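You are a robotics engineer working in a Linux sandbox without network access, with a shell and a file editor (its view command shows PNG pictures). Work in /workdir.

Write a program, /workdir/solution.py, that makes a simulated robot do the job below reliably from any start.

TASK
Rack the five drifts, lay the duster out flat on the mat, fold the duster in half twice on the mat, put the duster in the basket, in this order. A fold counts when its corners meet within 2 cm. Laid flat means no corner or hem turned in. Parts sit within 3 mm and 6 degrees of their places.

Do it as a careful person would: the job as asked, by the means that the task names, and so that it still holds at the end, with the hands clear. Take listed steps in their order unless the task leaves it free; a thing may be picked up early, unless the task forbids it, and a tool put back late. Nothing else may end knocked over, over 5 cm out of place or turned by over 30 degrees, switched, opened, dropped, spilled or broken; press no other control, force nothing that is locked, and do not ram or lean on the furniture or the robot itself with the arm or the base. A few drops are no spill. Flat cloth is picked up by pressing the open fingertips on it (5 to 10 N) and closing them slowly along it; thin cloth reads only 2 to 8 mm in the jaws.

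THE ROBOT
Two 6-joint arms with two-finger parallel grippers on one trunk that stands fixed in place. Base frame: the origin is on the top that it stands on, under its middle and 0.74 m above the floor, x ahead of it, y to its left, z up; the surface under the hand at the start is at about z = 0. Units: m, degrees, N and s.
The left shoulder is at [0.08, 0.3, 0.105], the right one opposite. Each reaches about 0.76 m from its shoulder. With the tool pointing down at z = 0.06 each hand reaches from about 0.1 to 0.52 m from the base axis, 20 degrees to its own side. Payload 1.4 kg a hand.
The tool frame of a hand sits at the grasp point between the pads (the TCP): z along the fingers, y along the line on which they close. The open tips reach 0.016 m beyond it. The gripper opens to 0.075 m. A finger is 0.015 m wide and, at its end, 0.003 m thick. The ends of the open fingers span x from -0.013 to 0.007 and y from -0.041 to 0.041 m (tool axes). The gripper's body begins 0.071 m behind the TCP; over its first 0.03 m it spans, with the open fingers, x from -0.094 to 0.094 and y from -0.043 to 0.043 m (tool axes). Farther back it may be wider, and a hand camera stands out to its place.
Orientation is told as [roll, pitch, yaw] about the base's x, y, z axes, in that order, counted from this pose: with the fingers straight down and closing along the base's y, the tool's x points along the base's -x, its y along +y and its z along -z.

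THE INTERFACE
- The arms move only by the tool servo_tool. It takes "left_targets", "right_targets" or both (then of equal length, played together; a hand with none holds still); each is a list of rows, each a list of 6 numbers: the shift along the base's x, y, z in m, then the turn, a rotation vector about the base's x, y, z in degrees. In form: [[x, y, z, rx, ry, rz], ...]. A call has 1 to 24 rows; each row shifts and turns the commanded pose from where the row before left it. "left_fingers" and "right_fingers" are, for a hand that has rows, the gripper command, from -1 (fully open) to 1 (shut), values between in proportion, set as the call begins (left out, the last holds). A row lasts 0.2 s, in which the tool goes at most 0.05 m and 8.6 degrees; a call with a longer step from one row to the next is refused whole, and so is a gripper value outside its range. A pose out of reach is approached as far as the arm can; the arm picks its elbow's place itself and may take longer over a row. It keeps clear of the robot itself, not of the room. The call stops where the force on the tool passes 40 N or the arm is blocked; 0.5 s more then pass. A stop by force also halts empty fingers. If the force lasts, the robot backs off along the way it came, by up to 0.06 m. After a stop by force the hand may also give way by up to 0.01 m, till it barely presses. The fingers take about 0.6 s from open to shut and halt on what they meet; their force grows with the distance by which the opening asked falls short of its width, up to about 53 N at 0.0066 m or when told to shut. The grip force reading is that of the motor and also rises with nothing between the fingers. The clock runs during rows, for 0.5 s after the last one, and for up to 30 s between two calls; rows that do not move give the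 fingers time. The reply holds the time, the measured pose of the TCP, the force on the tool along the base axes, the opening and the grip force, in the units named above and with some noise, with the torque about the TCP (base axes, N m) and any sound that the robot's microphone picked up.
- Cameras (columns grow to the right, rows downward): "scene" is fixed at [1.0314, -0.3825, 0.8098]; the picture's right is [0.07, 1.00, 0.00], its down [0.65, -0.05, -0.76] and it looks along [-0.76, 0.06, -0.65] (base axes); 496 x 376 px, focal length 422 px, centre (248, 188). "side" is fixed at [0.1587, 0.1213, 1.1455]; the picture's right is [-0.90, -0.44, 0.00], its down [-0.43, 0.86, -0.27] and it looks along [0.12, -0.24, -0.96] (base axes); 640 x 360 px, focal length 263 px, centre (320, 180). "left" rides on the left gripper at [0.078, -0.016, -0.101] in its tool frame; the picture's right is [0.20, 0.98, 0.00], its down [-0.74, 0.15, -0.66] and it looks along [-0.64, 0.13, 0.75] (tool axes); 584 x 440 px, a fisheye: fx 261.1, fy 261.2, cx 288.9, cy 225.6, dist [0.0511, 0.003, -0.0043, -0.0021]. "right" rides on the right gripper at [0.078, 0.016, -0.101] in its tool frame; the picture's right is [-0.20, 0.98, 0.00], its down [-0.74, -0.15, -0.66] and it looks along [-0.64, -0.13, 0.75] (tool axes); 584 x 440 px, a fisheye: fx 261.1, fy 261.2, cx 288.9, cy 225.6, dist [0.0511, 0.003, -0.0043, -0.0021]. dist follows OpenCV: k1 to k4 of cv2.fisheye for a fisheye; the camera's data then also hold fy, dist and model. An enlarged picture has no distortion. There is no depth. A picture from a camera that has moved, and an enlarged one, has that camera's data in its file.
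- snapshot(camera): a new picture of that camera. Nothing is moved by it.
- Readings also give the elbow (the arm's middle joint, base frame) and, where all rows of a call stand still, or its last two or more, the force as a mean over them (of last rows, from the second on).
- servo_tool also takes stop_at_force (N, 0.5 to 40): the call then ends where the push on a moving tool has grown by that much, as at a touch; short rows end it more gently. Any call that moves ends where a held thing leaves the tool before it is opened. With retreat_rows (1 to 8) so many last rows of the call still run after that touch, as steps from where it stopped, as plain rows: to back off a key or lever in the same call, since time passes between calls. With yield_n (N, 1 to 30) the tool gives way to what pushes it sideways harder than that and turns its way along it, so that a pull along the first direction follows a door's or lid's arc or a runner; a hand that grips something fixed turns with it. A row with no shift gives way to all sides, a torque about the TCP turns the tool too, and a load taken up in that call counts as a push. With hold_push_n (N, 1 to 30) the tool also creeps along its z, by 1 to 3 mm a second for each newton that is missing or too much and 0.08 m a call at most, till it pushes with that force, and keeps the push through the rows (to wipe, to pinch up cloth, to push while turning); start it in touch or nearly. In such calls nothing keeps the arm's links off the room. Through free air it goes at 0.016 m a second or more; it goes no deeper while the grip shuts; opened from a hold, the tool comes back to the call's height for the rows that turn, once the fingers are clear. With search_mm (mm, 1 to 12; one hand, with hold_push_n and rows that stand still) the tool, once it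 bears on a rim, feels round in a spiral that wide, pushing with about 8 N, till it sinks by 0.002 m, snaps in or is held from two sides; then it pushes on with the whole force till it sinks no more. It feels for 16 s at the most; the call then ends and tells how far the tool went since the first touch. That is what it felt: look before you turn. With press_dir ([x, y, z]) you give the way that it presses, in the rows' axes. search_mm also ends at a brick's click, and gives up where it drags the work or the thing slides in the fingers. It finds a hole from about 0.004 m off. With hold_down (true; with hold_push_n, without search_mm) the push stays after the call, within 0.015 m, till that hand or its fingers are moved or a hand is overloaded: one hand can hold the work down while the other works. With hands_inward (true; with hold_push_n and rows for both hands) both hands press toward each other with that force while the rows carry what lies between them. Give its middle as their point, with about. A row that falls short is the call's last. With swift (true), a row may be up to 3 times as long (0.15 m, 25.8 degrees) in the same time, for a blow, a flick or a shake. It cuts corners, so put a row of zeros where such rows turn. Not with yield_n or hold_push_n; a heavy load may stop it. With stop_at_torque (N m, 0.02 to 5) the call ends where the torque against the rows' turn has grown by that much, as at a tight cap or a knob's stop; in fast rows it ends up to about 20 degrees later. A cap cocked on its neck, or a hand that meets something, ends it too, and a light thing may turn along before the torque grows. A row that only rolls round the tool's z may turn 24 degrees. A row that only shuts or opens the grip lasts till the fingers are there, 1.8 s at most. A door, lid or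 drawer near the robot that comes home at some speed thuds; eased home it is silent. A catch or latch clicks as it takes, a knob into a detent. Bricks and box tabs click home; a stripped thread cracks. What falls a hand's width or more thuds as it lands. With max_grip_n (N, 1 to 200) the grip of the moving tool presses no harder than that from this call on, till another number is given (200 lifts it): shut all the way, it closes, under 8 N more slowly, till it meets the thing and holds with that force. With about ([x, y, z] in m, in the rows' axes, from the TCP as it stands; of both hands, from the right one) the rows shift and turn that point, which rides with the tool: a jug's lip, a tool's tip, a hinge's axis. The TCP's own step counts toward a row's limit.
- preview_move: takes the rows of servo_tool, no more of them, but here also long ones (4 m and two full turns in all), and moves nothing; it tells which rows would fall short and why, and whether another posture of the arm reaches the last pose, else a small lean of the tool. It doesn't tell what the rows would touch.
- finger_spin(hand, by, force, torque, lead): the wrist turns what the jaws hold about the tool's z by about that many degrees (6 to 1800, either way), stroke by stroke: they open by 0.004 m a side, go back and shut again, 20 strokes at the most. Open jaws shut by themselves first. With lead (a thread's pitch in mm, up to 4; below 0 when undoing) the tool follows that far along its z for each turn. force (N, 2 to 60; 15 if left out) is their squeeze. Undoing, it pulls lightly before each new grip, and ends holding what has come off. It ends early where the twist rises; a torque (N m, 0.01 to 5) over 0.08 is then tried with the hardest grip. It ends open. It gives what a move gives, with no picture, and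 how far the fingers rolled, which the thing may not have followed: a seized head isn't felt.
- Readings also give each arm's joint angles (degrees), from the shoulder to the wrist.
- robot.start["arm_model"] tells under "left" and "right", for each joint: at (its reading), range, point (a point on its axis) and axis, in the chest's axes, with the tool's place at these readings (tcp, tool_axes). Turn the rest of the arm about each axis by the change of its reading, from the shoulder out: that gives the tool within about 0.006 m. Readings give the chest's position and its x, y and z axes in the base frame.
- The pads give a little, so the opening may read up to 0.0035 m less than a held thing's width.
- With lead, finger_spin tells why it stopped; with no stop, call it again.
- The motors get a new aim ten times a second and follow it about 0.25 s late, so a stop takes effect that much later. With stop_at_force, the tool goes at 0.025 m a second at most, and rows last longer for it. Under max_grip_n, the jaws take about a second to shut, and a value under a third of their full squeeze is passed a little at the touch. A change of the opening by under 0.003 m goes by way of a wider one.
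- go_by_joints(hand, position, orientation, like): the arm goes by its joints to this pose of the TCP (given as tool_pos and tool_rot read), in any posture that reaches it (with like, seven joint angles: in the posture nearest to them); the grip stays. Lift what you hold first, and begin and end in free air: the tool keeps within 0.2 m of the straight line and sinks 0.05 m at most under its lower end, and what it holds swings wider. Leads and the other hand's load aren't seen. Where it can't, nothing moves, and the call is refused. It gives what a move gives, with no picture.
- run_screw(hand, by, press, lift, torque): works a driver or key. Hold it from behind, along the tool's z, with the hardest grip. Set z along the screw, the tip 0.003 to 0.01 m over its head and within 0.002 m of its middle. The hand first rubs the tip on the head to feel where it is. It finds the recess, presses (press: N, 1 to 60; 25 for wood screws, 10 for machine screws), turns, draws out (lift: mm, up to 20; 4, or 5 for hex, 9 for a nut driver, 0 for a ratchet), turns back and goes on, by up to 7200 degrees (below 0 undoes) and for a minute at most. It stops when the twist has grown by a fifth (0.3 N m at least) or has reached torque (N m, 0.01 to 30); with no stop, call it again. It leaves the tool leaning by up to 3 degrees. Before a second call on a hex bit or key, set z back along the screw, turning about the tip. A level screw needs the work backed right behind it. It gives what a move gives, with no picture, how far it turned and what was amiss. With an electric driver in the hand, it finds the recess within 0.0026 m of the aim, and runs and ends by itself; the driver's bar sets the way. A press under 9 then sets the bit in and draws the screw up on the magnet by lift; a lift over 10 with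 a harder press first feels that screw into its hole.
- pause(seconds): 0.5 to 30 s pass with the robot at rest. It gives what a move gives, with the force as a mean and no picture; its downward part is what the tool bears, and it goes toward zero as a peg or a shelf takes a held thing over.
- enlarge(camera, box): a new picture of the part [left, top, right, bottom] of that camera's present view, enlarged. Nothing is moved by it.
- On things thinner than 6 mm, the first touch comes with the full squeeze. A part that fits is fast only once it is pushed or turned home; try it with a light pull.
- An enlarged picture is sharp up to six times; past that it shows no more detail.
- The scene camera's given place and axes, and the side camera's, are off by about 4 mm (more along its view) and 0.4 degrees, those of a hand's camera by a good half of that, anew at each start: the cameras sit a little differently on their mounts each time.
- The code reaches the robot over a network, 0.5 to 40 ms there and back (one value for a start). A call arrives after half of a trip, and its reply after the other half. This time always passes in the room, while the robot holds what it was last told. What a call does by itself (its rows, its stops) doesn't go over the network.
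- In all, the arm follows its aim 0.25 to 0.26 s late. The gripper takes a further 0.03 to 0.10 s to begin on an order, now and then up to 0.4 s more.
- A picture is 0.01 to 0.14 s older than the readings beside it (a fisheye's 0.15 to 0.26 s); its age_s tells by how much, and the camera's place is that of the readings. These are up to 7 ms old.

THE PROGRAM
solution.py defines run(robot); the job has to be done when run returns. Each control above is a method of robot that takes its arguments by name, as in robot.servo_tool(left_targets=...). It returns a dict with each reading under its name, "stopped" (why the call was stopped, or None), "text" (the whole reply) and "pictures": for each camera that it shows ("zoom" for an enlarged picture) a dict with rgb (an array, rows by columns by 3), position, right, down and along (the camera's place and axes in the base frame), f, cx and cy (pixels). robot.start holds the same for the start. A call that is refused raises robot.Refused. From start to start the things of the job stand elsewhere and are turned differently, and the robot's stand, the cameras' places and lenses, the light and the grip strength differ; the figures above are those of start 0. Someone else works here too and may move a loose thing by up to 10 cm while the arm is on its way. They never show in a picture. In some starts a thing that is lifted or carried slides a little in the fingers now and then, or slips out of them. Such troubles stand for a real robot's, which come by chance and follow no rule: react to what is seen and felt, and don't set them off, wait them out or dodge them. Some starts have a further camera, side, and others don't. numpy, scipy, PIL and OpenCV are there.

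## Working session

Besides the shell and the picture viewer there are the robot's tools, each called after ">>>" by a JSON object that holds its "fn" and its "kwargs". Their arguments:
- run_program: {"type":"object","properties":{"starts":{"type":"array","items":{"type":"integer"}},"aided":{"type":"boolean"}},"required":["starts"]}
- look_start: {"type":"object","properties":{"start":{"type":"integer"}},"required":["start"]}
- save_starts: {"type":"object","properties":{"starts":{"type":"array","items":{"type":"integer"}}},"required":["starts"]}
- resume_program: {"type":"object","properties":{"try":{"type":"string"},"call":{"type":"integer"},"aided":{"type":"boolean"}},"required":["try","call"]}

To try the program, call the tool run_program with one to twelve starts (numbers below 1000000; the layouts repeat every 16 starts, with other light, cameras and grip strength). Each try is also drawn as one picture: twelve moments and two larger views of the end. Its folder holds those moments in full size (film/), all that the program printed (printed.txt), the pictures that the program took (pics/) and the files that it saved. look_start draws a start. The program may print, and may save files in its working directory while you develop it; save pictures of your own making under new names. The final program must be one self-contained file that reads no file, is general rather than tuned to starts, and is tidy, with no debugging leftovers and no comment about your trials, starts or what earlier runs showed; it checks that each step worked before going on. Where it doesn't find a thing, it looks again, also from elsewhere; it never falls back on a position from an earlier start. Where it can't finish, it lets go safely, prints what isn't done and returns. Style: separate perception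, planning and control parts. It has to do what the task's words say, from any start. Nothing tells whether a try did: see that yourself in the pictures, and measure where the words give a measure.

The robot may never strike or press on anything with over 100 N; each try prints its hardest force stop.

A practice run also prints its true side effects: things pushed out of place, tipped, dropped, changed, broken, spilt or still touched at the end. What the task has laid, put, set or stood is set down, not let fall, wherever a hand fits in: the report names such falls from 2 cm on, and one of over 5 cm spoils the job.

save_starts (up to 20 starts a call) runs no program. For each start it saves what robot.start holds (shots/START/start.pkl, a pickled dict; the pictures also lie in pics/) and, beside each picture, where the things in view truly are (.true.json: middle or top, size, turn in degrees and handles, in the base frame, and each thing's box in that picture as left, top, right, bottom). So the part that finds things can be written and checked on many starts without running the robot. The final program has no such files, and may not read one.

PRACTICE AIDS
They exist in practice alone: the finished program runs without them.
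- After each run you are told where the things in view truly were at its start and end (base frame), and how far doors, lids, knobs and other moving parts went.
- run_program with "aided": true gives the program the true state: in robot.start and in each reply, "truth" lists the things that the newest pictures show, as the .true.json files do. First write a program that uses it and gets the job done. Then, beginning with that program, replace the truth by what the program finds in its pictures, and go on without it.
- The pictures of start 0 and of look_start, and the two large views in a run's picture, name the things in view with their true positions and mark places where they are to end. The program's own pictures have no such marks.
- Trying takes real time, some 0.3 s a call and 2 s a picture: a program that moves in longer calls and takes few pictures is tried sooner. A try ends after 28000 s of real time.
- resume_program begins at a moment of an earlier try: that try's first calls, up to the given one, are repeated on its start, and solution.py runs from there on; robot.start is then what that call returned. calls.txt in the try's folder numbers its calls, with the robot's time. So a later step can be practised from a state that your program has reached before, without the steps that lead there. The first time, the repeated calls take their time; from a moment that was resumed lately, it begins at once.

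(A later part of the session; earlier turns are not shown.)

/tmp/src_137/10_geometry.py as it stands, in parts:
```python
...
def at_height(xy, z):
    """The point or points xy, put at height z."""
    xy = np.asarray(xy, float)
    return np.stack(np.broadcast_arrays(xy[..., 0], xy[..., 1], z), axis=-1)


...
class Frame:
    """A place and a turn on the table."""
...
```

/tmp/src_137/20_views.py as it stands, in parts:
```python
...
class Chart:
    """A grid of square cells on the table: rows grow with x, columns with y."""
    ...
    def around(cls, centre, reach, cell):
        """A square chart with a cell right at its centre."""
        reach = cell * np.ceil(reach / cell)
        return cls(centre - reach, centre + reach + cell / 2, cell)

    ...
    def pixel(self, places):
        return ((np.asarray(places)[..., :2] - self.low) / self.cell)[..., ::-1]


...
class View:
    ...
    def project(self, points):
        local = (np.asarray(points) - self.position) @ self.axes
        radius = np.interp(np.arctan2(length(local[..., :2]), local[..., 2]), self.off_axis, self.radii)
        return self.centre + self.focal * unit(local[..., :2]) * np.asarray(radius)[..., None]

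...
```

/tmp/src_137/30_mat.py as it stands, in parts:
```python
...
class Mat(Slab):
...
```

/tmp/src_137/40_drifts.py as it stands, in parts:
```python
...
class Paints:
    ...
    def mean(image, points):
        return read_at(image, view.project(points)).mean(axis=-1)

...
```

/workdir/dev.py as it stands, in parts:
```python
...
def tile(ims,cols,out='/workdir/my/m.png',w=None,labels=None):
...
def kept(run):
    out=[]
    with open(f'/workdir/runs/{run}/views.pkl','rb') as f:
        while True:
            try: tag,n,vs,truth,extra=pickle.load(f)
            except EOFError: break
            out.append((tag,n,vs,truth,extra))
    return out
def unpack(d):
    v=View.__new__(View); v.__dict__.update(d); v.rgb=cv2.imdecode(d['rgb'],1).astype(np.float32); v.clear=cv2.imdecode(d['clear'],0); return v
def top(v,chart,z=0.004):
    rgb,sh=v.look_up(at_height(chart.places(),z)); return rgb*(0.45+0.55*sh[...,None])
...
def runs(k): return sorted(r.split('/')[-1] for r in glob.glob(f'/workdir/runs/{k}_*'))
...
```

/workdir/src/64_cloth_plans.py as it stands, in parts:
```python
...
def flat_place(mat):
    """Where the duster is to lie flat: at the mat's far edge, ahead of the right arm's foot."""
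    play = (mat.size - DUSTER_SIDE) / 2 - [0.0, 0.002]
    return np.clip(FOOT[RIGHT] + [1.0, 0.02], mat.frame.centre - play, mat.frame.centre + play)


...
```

```bash
cd /workdir; for d in runs/138_* runs/139_*; do echo "== $d"; grep -E "OPEN|SAY line|PHASE fold|OVER" $d/log.txt | cut -c1-170 | awk '/OVER/{n++; if(n>2) next} /PHASE fold /{n=0} {print}'; done; cat folds
```

```text
== runs/138_start130
== runs/138_start131
== runs/138_start132
== runs/138_start133
== runs/138_start134
== runs/138_start135
== runs/138_start136
[539s #383] PHASE fold  open 0.99
[548s #391]   SAY line [282.3, -163.8, 8.3] x offset -0.5
[548s #393]   SAY line [271.6, -419.5, 4.4] x offset 1.0
[572s #404]   OPEN 0 [5.0, 11.5] true [-4.0, -14.0, 0.0] upper err [-14.4, -17.1]
[572s #404]   OPEN 1 [2.5, 11.8] true [-11.0, 20.0, -15.0] upper err [-0.4, -1.5]
[572s #404] PHASE fold_again 03:15 12:27 open 0.51
[587s #416]   OVER [14.4, -32.4] crease -8.6 [[-12, 16, 4], [6, -2, 11], [1, 11, 13], [15, -28, 13]] max 52 xy 52
[599s #427]   OVER [0.0, 63.4] crease 63.4 [[-6, 36, 4], [-12, 16, 4], [-10, -14, 7], [9, 1, 13]] max 50 xy 50
== runs/138_start137
[596s #426] PHASE fold  open 1.0
[608s #436]   SAY line [290.5, -163.3, 5.3] x offset 7.0
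[608s #438]   SAY line [273.7, -420.7, 3.6] x offset 4.5
[612s #443]   SAY line [294.9, -160.9, 3.9] x offset 4.0
[612s #445]   SAY line [278.3, -421.8, 3.3] x offset 0.0
[617s #450]   SAY line [300.0, -159.5, 4.0] x offset -2.5
[620s #454]   SAY line [298.2, -158.2, 4.3] x offset -1.0
[645s #465]   OPEN 0 [2.3, 1.0] true [1.0, 3.0, -1.0] upper err [-6.4, -9.6]
[645s #465]   OPEN 1 [1.6, 1.0] true [4.0, 6.0, -2.0] upper err [-5.5, -10.5]
[645s #465] PHASE fold_again 01:3 23:7 open 0.49
[656s #474]   OVER [0.0, 17.9] crease 17.9 [[9, 16, 4], [6, 12, 6], [5, 19, 15], [17, 2, 16]] max 21 xy 21
[667s #484]   OVER [12.6, -21.7] crease -3.1 [[9, 16, 4], [5, 12, 6], [18, -6, 17], [3, 12, 20]] max 27 xy 24
== runs/138_start138
[384s #294] PHASE fold  open 1.0
[396s #304]   SAY line [300.9, -161.7, 8.8] x offset 1.0
[396s #306]   SAY line [279.1, -413.3, 2.7] x offset 3.5
[400s #311]   SAY line [282.5, -415.4, 2.4] x offset 0.5
[425s #322]   OPEN 0 [2.6, -2.3] true [-1.0, -6.0, -3.0] upper err [3.6, -5.1]
[425s #322]   OPEN 1 [2.7, -2.3] true [2.0, -5.0, 0.0] upper err [6.0, -8.5]
[425s #322] PHASE fold_again 03:5 12:7 open 0.5
[440s #334]   OVER [2.1, -10.5] crease 4.5 [[-7, 10, 4], [-5, 5, 4], [-8, 3, 7], [-4, -2, 10]] max 14 xy 12
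[452s #345]   OVER [8.0, 0.3] crease 13.5 [[-8, 10, 4], [-6, 5, 4], [-12, 15, 6], [0, 8, 8]] max 14 xy 14
== runs/138_start139
== runs/138_start140
[422s #311] PHASE fold  open 0.98
[434s #321]   SAY line [284.9, -166.1, 10.6] x offset 3.5
[434s #323]   SAY line [278.3, -415.3, 4.9] x offset 3.0
[437s #327]   SAY line [290.2, -166.7, 9.6] x offset -2.0
[437s #329]   SAY line [281.3, -415.7, 5.2] x offset -0.5
[442s #334]   SAY line [287.2, -167.9, 11.4] x offset -1.5
[468s #346]   OPEN 0 [-0.1, -4.1] true [-2.0, -2.0, -8.0] upper err [8.9, -0.9]
[468s #346]   OPEN 1 [-0.1, -4.1] true [-2.0, -4.0, -1.0] upper err [5.1, -5.7]
[468s #346] PHASE fold_again 03:8 12:5 open 0.49
[483s #358]   OVER [7.9, 28.8] crease 30.3 [[-2, 21, 4], [-7, 5, 4], [-17, 28, 4], [-6, 8, 5]] max 25 xy 25
[496s #370]   OVER [1.0, 23.0] crease 15.3 [[-7, 5, 4], [-19, 20, 4], [-8, 9, 5], [-7, 15, 7]] max 19 xy 19
== runs/138_start141
== runs/139_start142
== runs/139_start143
[294s #225] PHASE fold  open 0.98
[306s #235]   SAY line [291.7, -137.8, 8.3] x offset 2.5
[306s #237]   SAY line [282.4, -390.9, 8.0] x offset 2.5
[311s #242]   SAY line [292.2, -137.7, 6.8] x offset -1.5
[311s #244]   SAY line [285.5, -390.8, 8.2] x offset -0.5
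[325s #252]   SAY line [283.1, -384.3, 6.7] x offset 1.5
[424s #317] PHASE fold  open 1.0
[435s #326]   SAY line [293.3, -141.8, 8.7] x offset 1.0
[435s #328]   SAY line [298.3, -397.5, 4.4] x offset 3.0
[440s #333]   SAY line [300.9, -396.2, 4.3] x offset 1.0
[464s #344]   OPEN 0 [3.0, 4.9] true [-1.0, -2.0, -1.0] upper err [11.1, 2.7]
[464s #344]   OPEN 1 [2.7, 4.9] true [1.0, 1.0, -6.0] upper err [10.1, 1.2]
[464s #344] PHASE fold_again 01:6 23:2 open 0.5
[478s #355]   OVER [8.6, 2.9] crease 0.9 [[-10, -3, 4], [-11, -4, 7], [-13, 4, 9], [-3, -4, 12]] max 13 xy 13
[489s #365]   OVER [3.0, 10.6] crease 15.9 [[-10, -3, 4], [-12, -3, 6], [-17, 8, 7], [-8, 4, 11]] max 13 xy 13
== runs/139_start144
[497s #361] PHASE fold  open 0.99
[510s #371]   SAY line [290.9, -160.7, 6.1] x offset 1.5
[510s #373]   SAY line [278.3, -419.2, 2.9] x offset 3.0
[513s #377]   SAY line [283.0, -417.7, 2.7] x offset -1.5
[536s #389]   OPEN 0 [0.0, -4.5] true [0.0, -6.0, -3.0] upper err [7.1, 7.4]
[536s #389]   OPEN 1 [0.0, -4.5] true [4.0, -4.0, -7.0] upper err [8.1, 8.6]
[536s #389] PHASE fold_again 01:7 23:9 open 0.51
[548s #399]   OVER [4.3, -3.4] crease -1.1 [[-3, -9, 4], [-7, -6, 6], [-9, -4, 7], [3, -9, 10]] max 13 xy 13
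== runs/139_start145
== runs/139_start146
[547s #388] PHASE fold  open 1.0
[559s #398]   SAY line [277.6, -162.6, 7.3] x offset 1.5
[559s #400]   SAY line [276.5, -422.9, 2.9] x offset -3.0
[563s #405]   SAY line [272.4, -420.5, 2.8] x offset 1.5
[587s #416]   OPEN 0 [1.6, 1.6] true [3.0, 9.0, -13.0] upper err [-1.5, -2.3]
[587s #416]   OPEN 1 [1.8, 1.6] true [-4.0, 9.0, -4.0] upper err [-4.7, -2.4]
[587s #416] PHASE fold_again 03:16 12:11 open 0.51
[600s #427]   OVER [2.0, -9.7] crease 9.6 [[-7, 21, 4], [0, 11, 4], [4, 3, 7], [5, -11, 16]] max 36 xy 34
[613s #438]   OVER [-2.1, 2.5] crease 9.6 [[-11, 34, 4], [0, 11, 4], [4, 3, 6], [1, 3, 22]] max 38 xy 34
== runs/139_start147
[623s #446] PHASE fold  open 0.99
[633s #454]   SAY line [287.7, -165.8, 5.2] x offset 0.0
[633s #456]   SAY line [277.5, -418.7, 5.5] x offset -2.5
[636s #460]   SAY line [272.3, -418.1, 5.7] x offset 2.5
[640s #465]   SAY line [276.2, -420.7, 5.4] x offset -0.5
[666s #476]   OPEN 0 [3.2, -0.7] true [2.0, 8.0, -1.0] upper err [-2.3, 0.7]
[666s #476]   OPEN 1 [1.3, -0.6] true [-2.0, 8.0, -1.0] upper err [-2.7, 2.3]
[666s #476] PHASE fold_again 01:8 23:8 open 0.49
[680s #488]   OVER [10.3, -0.7] crease 3.2 [[0, 6, 9], [3, 0, 9], [10, 0, 11], [-3, 4, 18]] max 15 xy 14
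[691s #497]   OVER [2.2, 9.7] crease 21.2 [[1, 6, 8], [3, 0, 8], [5, 8, 9], [-13, 12, 12]] max 20 xy 20
== runs/139_start148
[361s #285] PHASE fold  open 1.0
[371s #293]   SAY line [284.2, -157.9, 11.4] x offset 0.5
[371s #295]   SAY line [295.5, -412.6, 3.6] x offset 2.0
[376s #300]   SAY line [298.7, -408.7, 3.5] x offset -1.0
[391s #309]   SAY line [284.4, -167.0, 11.4] x offset 3.5
[397s #315]   SAY line [288.5, -162.9, 10.6] x offset -2.0
[419s #326]   OPEN 0 [0.3, 2.5] true [0.0, 2.0, -5.0] upper err [6.0, -6.9]
[419s #326]   OPEN 1 [0.3, 2.5] true [1.0, -3.0, 0.0] upper err [10.9, -12.6]
[419s #326] PHASE fold_again 03:3 12:5 open 0.5
[432s #337]   OVER [3.1, -23.8] crease -5.8 [[-11, 11, 4], [-10, 8, 4], [1, -18, 6], [-13, 13, 13]] max 35 xy 34
[444s #347]   OVER [-4.4, -6.8] crease 6.2 [[-12, 11, 4], [-10, 8, 4], [-6, -2, 10], [-17, 20, 12]] max 25 xy 25
[685s #521] PHASE fold  open 1.0
[696s #530]   SAY line [288.9, -160.9, 11.3] x offset -2.0
[696s #532]   SAY line [294.5, -409.0, 1.6] x offset 7.5
[702s #538]   SAY line [301.0, -407.7, 2.2] x offset 0.5
[723s #549]   OPEN 0 [-0.0, -2.5] true [5.0, -6.0, -8.0] upper err [11.1, -7.6]
[723s #549]   OPEN 1 [-0.0, -2.5] true [1.0, -3.0, -1.0] upper err [7.2, -4.8]
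[723s #549] PHASE fold_again 03:11 12:3 open 0.51
[736s #559]   OVER [2.4, -6.8] crease -6.3 [[-6, 3, 4], [-8, 6, 5], [-15, 7, 6], [0, 0, 8]] max 17 xy 17
== runs/139_start149
== runs/139_start150
== runs/139_start151
[550s #397] PHASE fold  open 1.0
[562s #406]   SAY line [270.3, -150.8, 7.1] x offset 0.0
[562s #408]   SAY line [285.7, -401.0, 1.5] x offset -4.5
[566s #413]   SAY line [280.4, -402.3, 1.6] x offset 1.5
[582s #422]   SAY line [270.1, -156.5, 7.1] x offset 2.0
[604s #434]   OPEN 0 [2.4, -1.1] true [-2.0, -6.0, -1.0] upper err [-2.1, -6.1]
[604s #434]   OPEN 1 [-0.0, -1.1] true [-11.0, -26.0, -1.0] upper err [1.2, -4.2]
[604s #434] PHASE fold_again 01:28 23:6 open 0.5
[617s #445]   OVER [3.5, 0.6] crease 0.3 [[-4, 7, 13], [-12, -17, 18], [10, 0, 23], [-3, 10, 23]] max 29 xy 28
== runs/139_start152
[728s #492] PHASE fold  open 0.99
[738s #500]   SAY line [277.7, -163.4, 5.4] x offset 2.5
[738s #502]   SAY line [271.7, -422.0, 3.7] x offset -1.5
[744s #508]   SAY line [280.8, -168.1, 5.9] x offset 1.0
[765s #519]   OPEN 0 [0.0, -0.9] true [0.0, -1.0, -2.0] upper err [-3.4, -2.8]
[765s #519]   OPEN 1 [0.0, -0.9] true [-23.0, -5.0, -1.0] upper err [2.3, 2.7]
[765s #519] PHASE fold_again 03:2 12:24 open 0.5
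[779s #530]   OVER [4.9, -4.2] crease 22.5 [[-2, 4, 5], [13, -2, 6], [-11, -9, 7], [2, 8, 9]] max 25 xy 25
== runs/139_start153
[724s #487] PHASE fold  open 0.99
[737s #497]   SAY line [288.4, -165.2, 6.5] x offset -0.5
[737s #499]   SAY line [272.7, -417.3, 5.8] x offset 4.0
[740s #503]   SAY line [275.2, -417.3, 5.6] x offset 1.5
[763s #515]   OPEN 0 [-0.0, 2.7] true [3.0, 1.0, -15.0] upper err [-5.5, -7.6]
[763s #515]   OPEN 1 [-0.0, 2.7] true [-2.0, 1.0, -6.0] upper err [-5.3, -8.0]
[763s #515] PHASE fold_again 03:6 12:15 open 0.5
[777s #527]   OVER [4.3, -12.9] crease -0.1 [[2, 8, 4], [3, 11, 5], [4, 7, 5], [8, -14, 30]] max 36 xy 25
[791s #539]   OVER [-0.8, 0.9] crease 8.9 [[2, 8, 4], [1, 17, 4], [4, 7, 8], [2, -2, 31]] max 33 xy 19
#!/bin/bash
# ./folds N cols w : fold logs + top views of the last N runs (or R="run ..." ./folds)
cd /workdir; R=${R:-$(ls runs | tail -$1)}
for r in $R; do echo $r; grep -e OPEN -e OVER -e QUART -e BASKET -e SCOOPED -e "SAY [^r]" -e STOPPED -e Error -e PATTED runs/$r/log.txt | cut -c1-150 | sed 's/, /,/g'; done
python3 - <<F
from dev import *
I=[];L=[]
for run in """$R""".split():
    for tag,n,vs,tr,ex in kept(run):
        if tag in ('fold','fold_again','basket'):
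            c=flat_place(Mat(Frame(**ex['mat']))); ch=Chart.around(ex['basket']['centre'] if tag=='basket' else c+[0.06,0.0 if tag=='fold' else 0.08],0.18 if tag=='fold' else 0.14,0.001)
            I.append(top(unpack(vs[0]),ch,0.008)); L.append(f'{run[9:]} #{n} {tag}')
        elif tag=='z': I.append(unpack(vs[0]).rgb); L.append(f'{run[9:]} #{n}')
tile(I,${2:-6},w=${3:-260},labels=L)
F
date
```

```bash
cd /workdir && python3 - <<'F'
from dev import *
I=[];L=[]
want={143:[317,344,355,404],144:[361,389,399,445],146:[388,416,427,438],147:[446,476,488,548],148:[285,326,337,357],151:[397,434,445,489],152:[492,519,530,575],153:[487,515,527,583]}
for s,ns in want.items():
    run=f'139_start{s}'
    K=kept(run)
    for j,n0 in enumerate(ns):
        tag,n,vs,tr,ex=min(K,key=lambda k:abs(k[1]-n0))
        c=flat_place(Mat(Frame(**ex['mat']))); ch=Chart.around(ex['basket']['centre'] if tag=='basket' else c+([0,0] if j==0 else [0.06,0.0 if tag=='fold' else 0.08]),0.19 if j<2 else 0.13,0.001)
        im=np.ascontiguousarray(top(unpack(vs[0]),ch,0.006))
        for i,p in enumerate(tr['duster']['own_corners']): cv2.circle(im,tuple(ch.pixel(p).astype(int).tolist()),3,(0,80,255),1)
        I.append(im); L.append(f'{s} #{n} {tag}')
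tile(I,8,w=240,labels=L)
F
```

```text
(no output)
```

View /workdir/my/m.png

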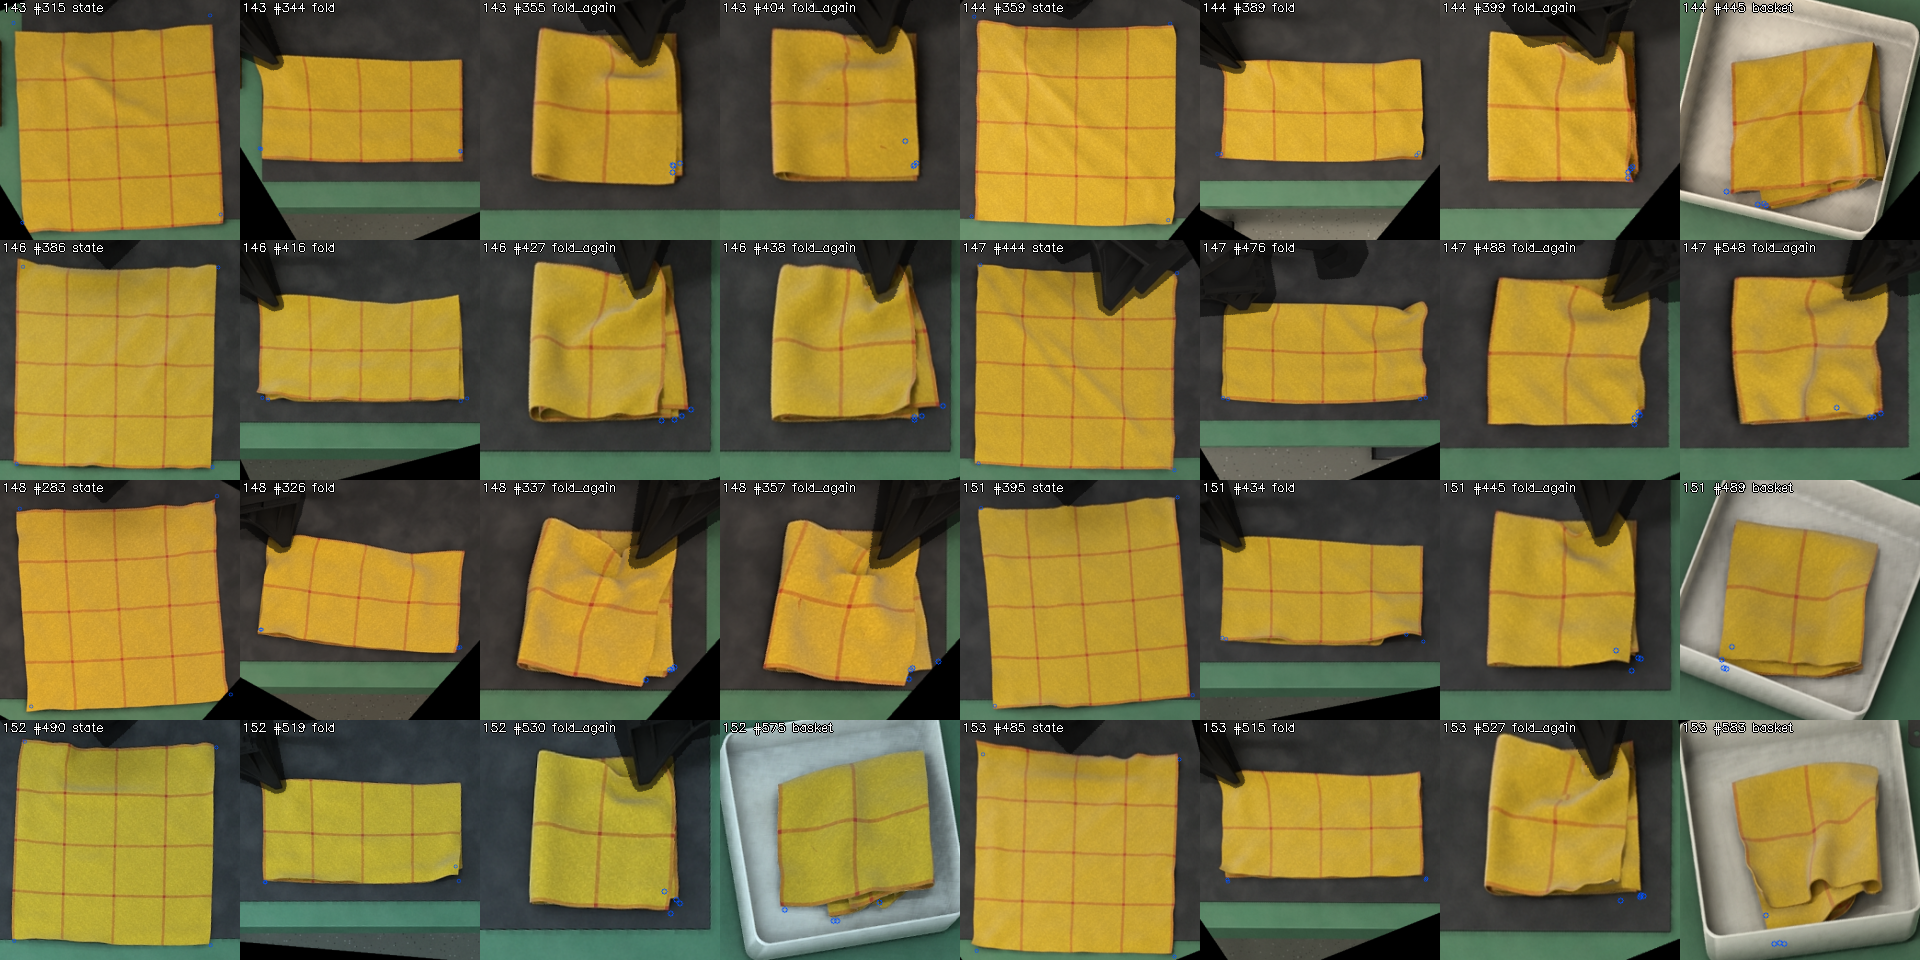

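```bash
cd /workdir && python3 - <<'F'
from dev import *
I=[];L=[]
for run in runs('139')+['138_start138']:
    K=kept(run)
    for j,(tag,n,vs,tr,ex) in enumerate(K):
        if tag=='basket':
            t0,n0,vs0,tr0,ex0=K[j-1]
            v=unpack(vs0[0]); c=np.mean(tr0['duster']['own_corners'],axis=0)-[0.078,0.078,0]
            def crop(v,c,r=0.125):
                p=v.project(c[None]+np.array([[a,b,0] for a in (-r,r) for b in (-r,r)])); lo=p.min(0).astype(int).clip(0); hi=p.max(0).astype(int)
                return cv2.resize(v.rgb[lo[1]:hi[1],lo[0]:hi[0]],(470,360),interpolation=cv2.INTER_CUBIC)
            I.append(crop(v,c)); L.append(f'{run[9:]} before')
            I.append(crop(unpack(vs[0]),at_height(ex['basket']['centre'],0.0),0.11)); L.append(f'{run[9:]} basket')
tile(I,4,labels=L)
F
for s in 144 152 151; do grep -B14 -A8 SCOOPED runs/139_start$s/log.txt | cut -c1-200; done
```

```text
[548s #399] STATE TRUE [[0.404, -0.125, 0.01], [0.392, -0.12, 0.007], [0.394, -0.122, 0.006], [0.398, -0.125, 0.004]] 0.27 0.042
[548s #399]   area 0.26 [164.8, 165.1] 01:13 02:11 03:8 12:3 13:8 23:5 open 0.27
[548s #399]   OVER [4.3, -3.4] crease -1.1 [[-3, -9, 4], [-7, -6, 6], [-9, -4, 7], [3, -9, 10]] max 13 xy 13
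[548s #399]   QUART True 2 [164.8, 165.1] 0.258 [[1, -2, 4], [-3, 1, 6], [-5, 3, 7], [7, -2, 10]] max 13 xy 13
[552s #402] PATTED before [[1, -2, 4], [-5, 3, 7], [-3, 1, 7], [7, -2, 10]] max 13 xy 13
[562s #408]   press {'right': ([382.9, -133.8, 5.0], 7.6, 0.0)}
[570s #415] STATE TRUE [[0.406, -0.127, 0.012], [0.392, -0.12, 0.007], [0.394, -0.122, 0.007], [0.398, -0.125, 0.004]] 0.27 0.023
[570s #415]   area 0.27 [165.0, 165.0] 01:16 02:14 03:11 12:3 13:8 23:6 open 0.27
[570s #417]   QUART True 3 [165.0, 165.0] 0.273 [[0, -2, 4], [-6, 4, 7], [-4, 2, 7], [8, -4, 12]] max 16 xy 16
[585s #425]   press {'right': ([270.2, -183.0, 3.3], 10.4, -4.1)}
[586s #426]   press {'right': ([271.1, -183.7, 2.1], 11.3, -2.1)}
[590s #430]   down {'right': ([302.0, -186.4, 2.0], -4.6)}
[592s #431]   press {'right': ([302.0, -186.4, 1.9], 9.2, -4.6)}
[596s #433]   shut {'right': (0.007, 37.4)}
[596s #434] SCOOPED 0.007 [[-4, -1, 4], [-5, 3, 5], [-7, 4, 6], [14, -5, 9]] max 23 xy 23
[596s #434] PHASE stow 01:23 02:21 03:19 12:2 13:6 23:4 open 0.21
[614s #445] BASKET [[3, 11, 5], [4, 4, 7], [5, 13, 7], [-11, -30, 10]] max 46 xy 46
[615s #447]   QUART True 4 [171.0, 172.4] 0.265 [[3, 11, 5], [4, 4, 7], [5, 13, 7], [-11, -30, 10]] max 46 xy 46
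[615s #447] PHASE done 01:37 02:46 03:43 12:9 13:7 23:3 open 0.27
[615s #447] SAY Done: the drifts are racked and the folded duster lies in the basket.
[615s #447] SAY real 1128 cpu 51
[779s #530] STATE TRUE [[0.411, -0.122, 0.006], [0.387, -0.129, 0.007], [0.396, -0.116, 0.005], [0.4, -0.112, 0.009]] 0.27 0.036
[779s #530]   area 0.24 [160.8, 165.9] 01:25 02:16 03:15 12:16 13:21 23:7 open 0.27
[779s #530]   OVER [4.9, -4.2] crease 22.5 [[-2, 4, 5], [13, -2, 6], [-11, -9, 7], [2, 8, 9]] max 25 xy 25
[779s #530]   QUART True 2 [160.8, 165.9] 0.236 [[-2, 4, 5], [13, -2, 6], [-11, -9, 7], [2, 8, 9]] max 25 xy 25
[783s #533] PATTED before [[-2, 4, 5], [13, -2, 6], [-11, -9, 7], [2, 8, 9]] max 25 xy 25
[792s #538]   press {'right': ([379.2, -138.0, 7.1], 6.7, 0.1)}
[800s #545] STATE TRUE [[0.411, -0.122, 0.006], [0.387, -0.129, 0.006], [0.396, -0.116, 0.005], [0.4, -0.112, 0.008]] 0.27 0.028
[800s #545]   area 0.27 [162.0, 165.0] 01:25 02:16 03:15 12:16 13:21 23:6 open 0.27
[800s #547]   QUART True 13 [162.0, 165.0] 0.268 [[-2, 4, 5], [13, -2, 6], [-11, -9, 6], [2, 8, 8]] max 25 xy 25
[815s #555]   press {'right': ([262.9, -179.0, 5.2], 11.7, -3.7)}
[816s #556]   press {'right': ([264.9, -181.0, 4.3], 9.3, -2.1)}
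[819s #560]   down {'right': ([290.4, -182.3, 4.2], -2.8)}
[821s #561]   press {'right': ([294.3, -182.1, 3.9], 8.5, -3.3)}
[824s #563]   shut {'right': (0.0061, 35.4)}
[824s #564] SCOOPED 0.0061 [[13, -5, 4], [-1, 5, 4], [-15, -8, 6], [4, 8, 9]] max 28 xy 28
[824s #564] PHASE stow 01:28 02:17 03:17 12:19 13:25 23:8 open 0.2
[843s #575] BASKET [[-4, -53, 5], [8, 4, 5], [8, 0, 7], [-12, 50, 11]] max 103 xy 103
[844s #577]   QUART True 3 [168.9, 169.0] 0.256 [[-4, -53, 5], [8, 4, 5], [8, 0, 7], [-12, 50, 11]] max 103 xy 103
[844s #577] PHASE done 02:58 03:54 12:51 13:54 23:4 open 0.25
[844s #577] SAY Done: the drifts are racked and the folded duster lies in the basket.
[844s #577] SAY real 1441 cpu 68
[617s #445] STATE TRUE [[0.399, -0.114, 0.013], [0.391, -0.138, 0.018], [0.413, -0.121, 0.023], [0.4, -0.111, 0.023]] 0.27 0.046
[617s #445]   area 0.25 [165.3, 165.7] 01:26 02:19 03:10 12:28 13:29 23:16 open 0.27
[617s #445]   OVER [3.5, 0.6] crease 0.3 [[-4, 7, 13], [-12, -17, 18], [10, 0, 23], [-3, 10, 23]] max 29 xy 28
[617s #445]   QUART True 2 [165.3, 165.7] 0.251 [[-2, 7, 13], [-10, -17, 18], [12, 0, 23], [-1, 10, 23]] max 29 xy 28
[622s #448] PATTED before [[-2, 6, 13], [-10, -17, 18], [-1, 10, 22], [12, 0, 24]] max 29 xy 28
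[630s #453]   press {'right': ([383.3, -139.2, 2.1], 8.0, 0.1)}
[638s #460] STATE TRUE [[0.4, -0.114, 0.004], [0.401, -0.14, 0.004], [0.413, -0.121, 0.005], [0.402, -0.111, 0.008]] 0.27 0.026
[638s #460]   area 0.28 [163.5, 168.0] 01:26 02:15 03:5 12:22 13:29 23:15 open 0.27
[638s #462]   QUART True 3 [163.5, 168.0] 0.276 [[-4, 7, 4], [-3, -19, 4], [9, 1, 5], [-2, 10, 8]] max 29 xy 29
[653s #469]   press {'right': ([269.5, -177.2, 1.8], 10.4, -4.4)}
[654s #470]   press {'right': ([270.9, -177.7, 0.4], 11.2, -2.3)}
[658s #474]   down {'right': ([295.8, -181.0, 0.1], -3.7)}
[660s #475]   press {'right': ([299.4, -181.4, -0.2], 9.3, -4.0)}
[664s #477]   shut {'right': (0.0037, 52.4)}
[664s #478] SCOOPED 0.0037 [[-2, 9, 4], [-7, -18, 4], [9, -2, 4], [0, 9, 7]] max 28 xy 28
[664s #478] PHASE stow 01:27 02:16 03:4 12:23 13:28 23:15 open 0.21
[682s #489] BASKET [[9, 1, 5], [-15, 6, 5], [-1, -5, 9], [8, -3, 9]] max 25 xy 25
[683s #491]   QUART True 0 [157.1, 162.5] 0.248 [[9, 1, 5], [-15, 6, 5], [-1, -5, 9], [8, -3, 9]] max 25 xy 25
[683s #491] PHASE done 01:25 02:12 03:5 12:18 13:25 23:9 open 0.25
[683s #491] SAY Done: the drifts are racked and the folded duster lies in the basket.
[683s #491] SAY real 1224 cpu 53
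```

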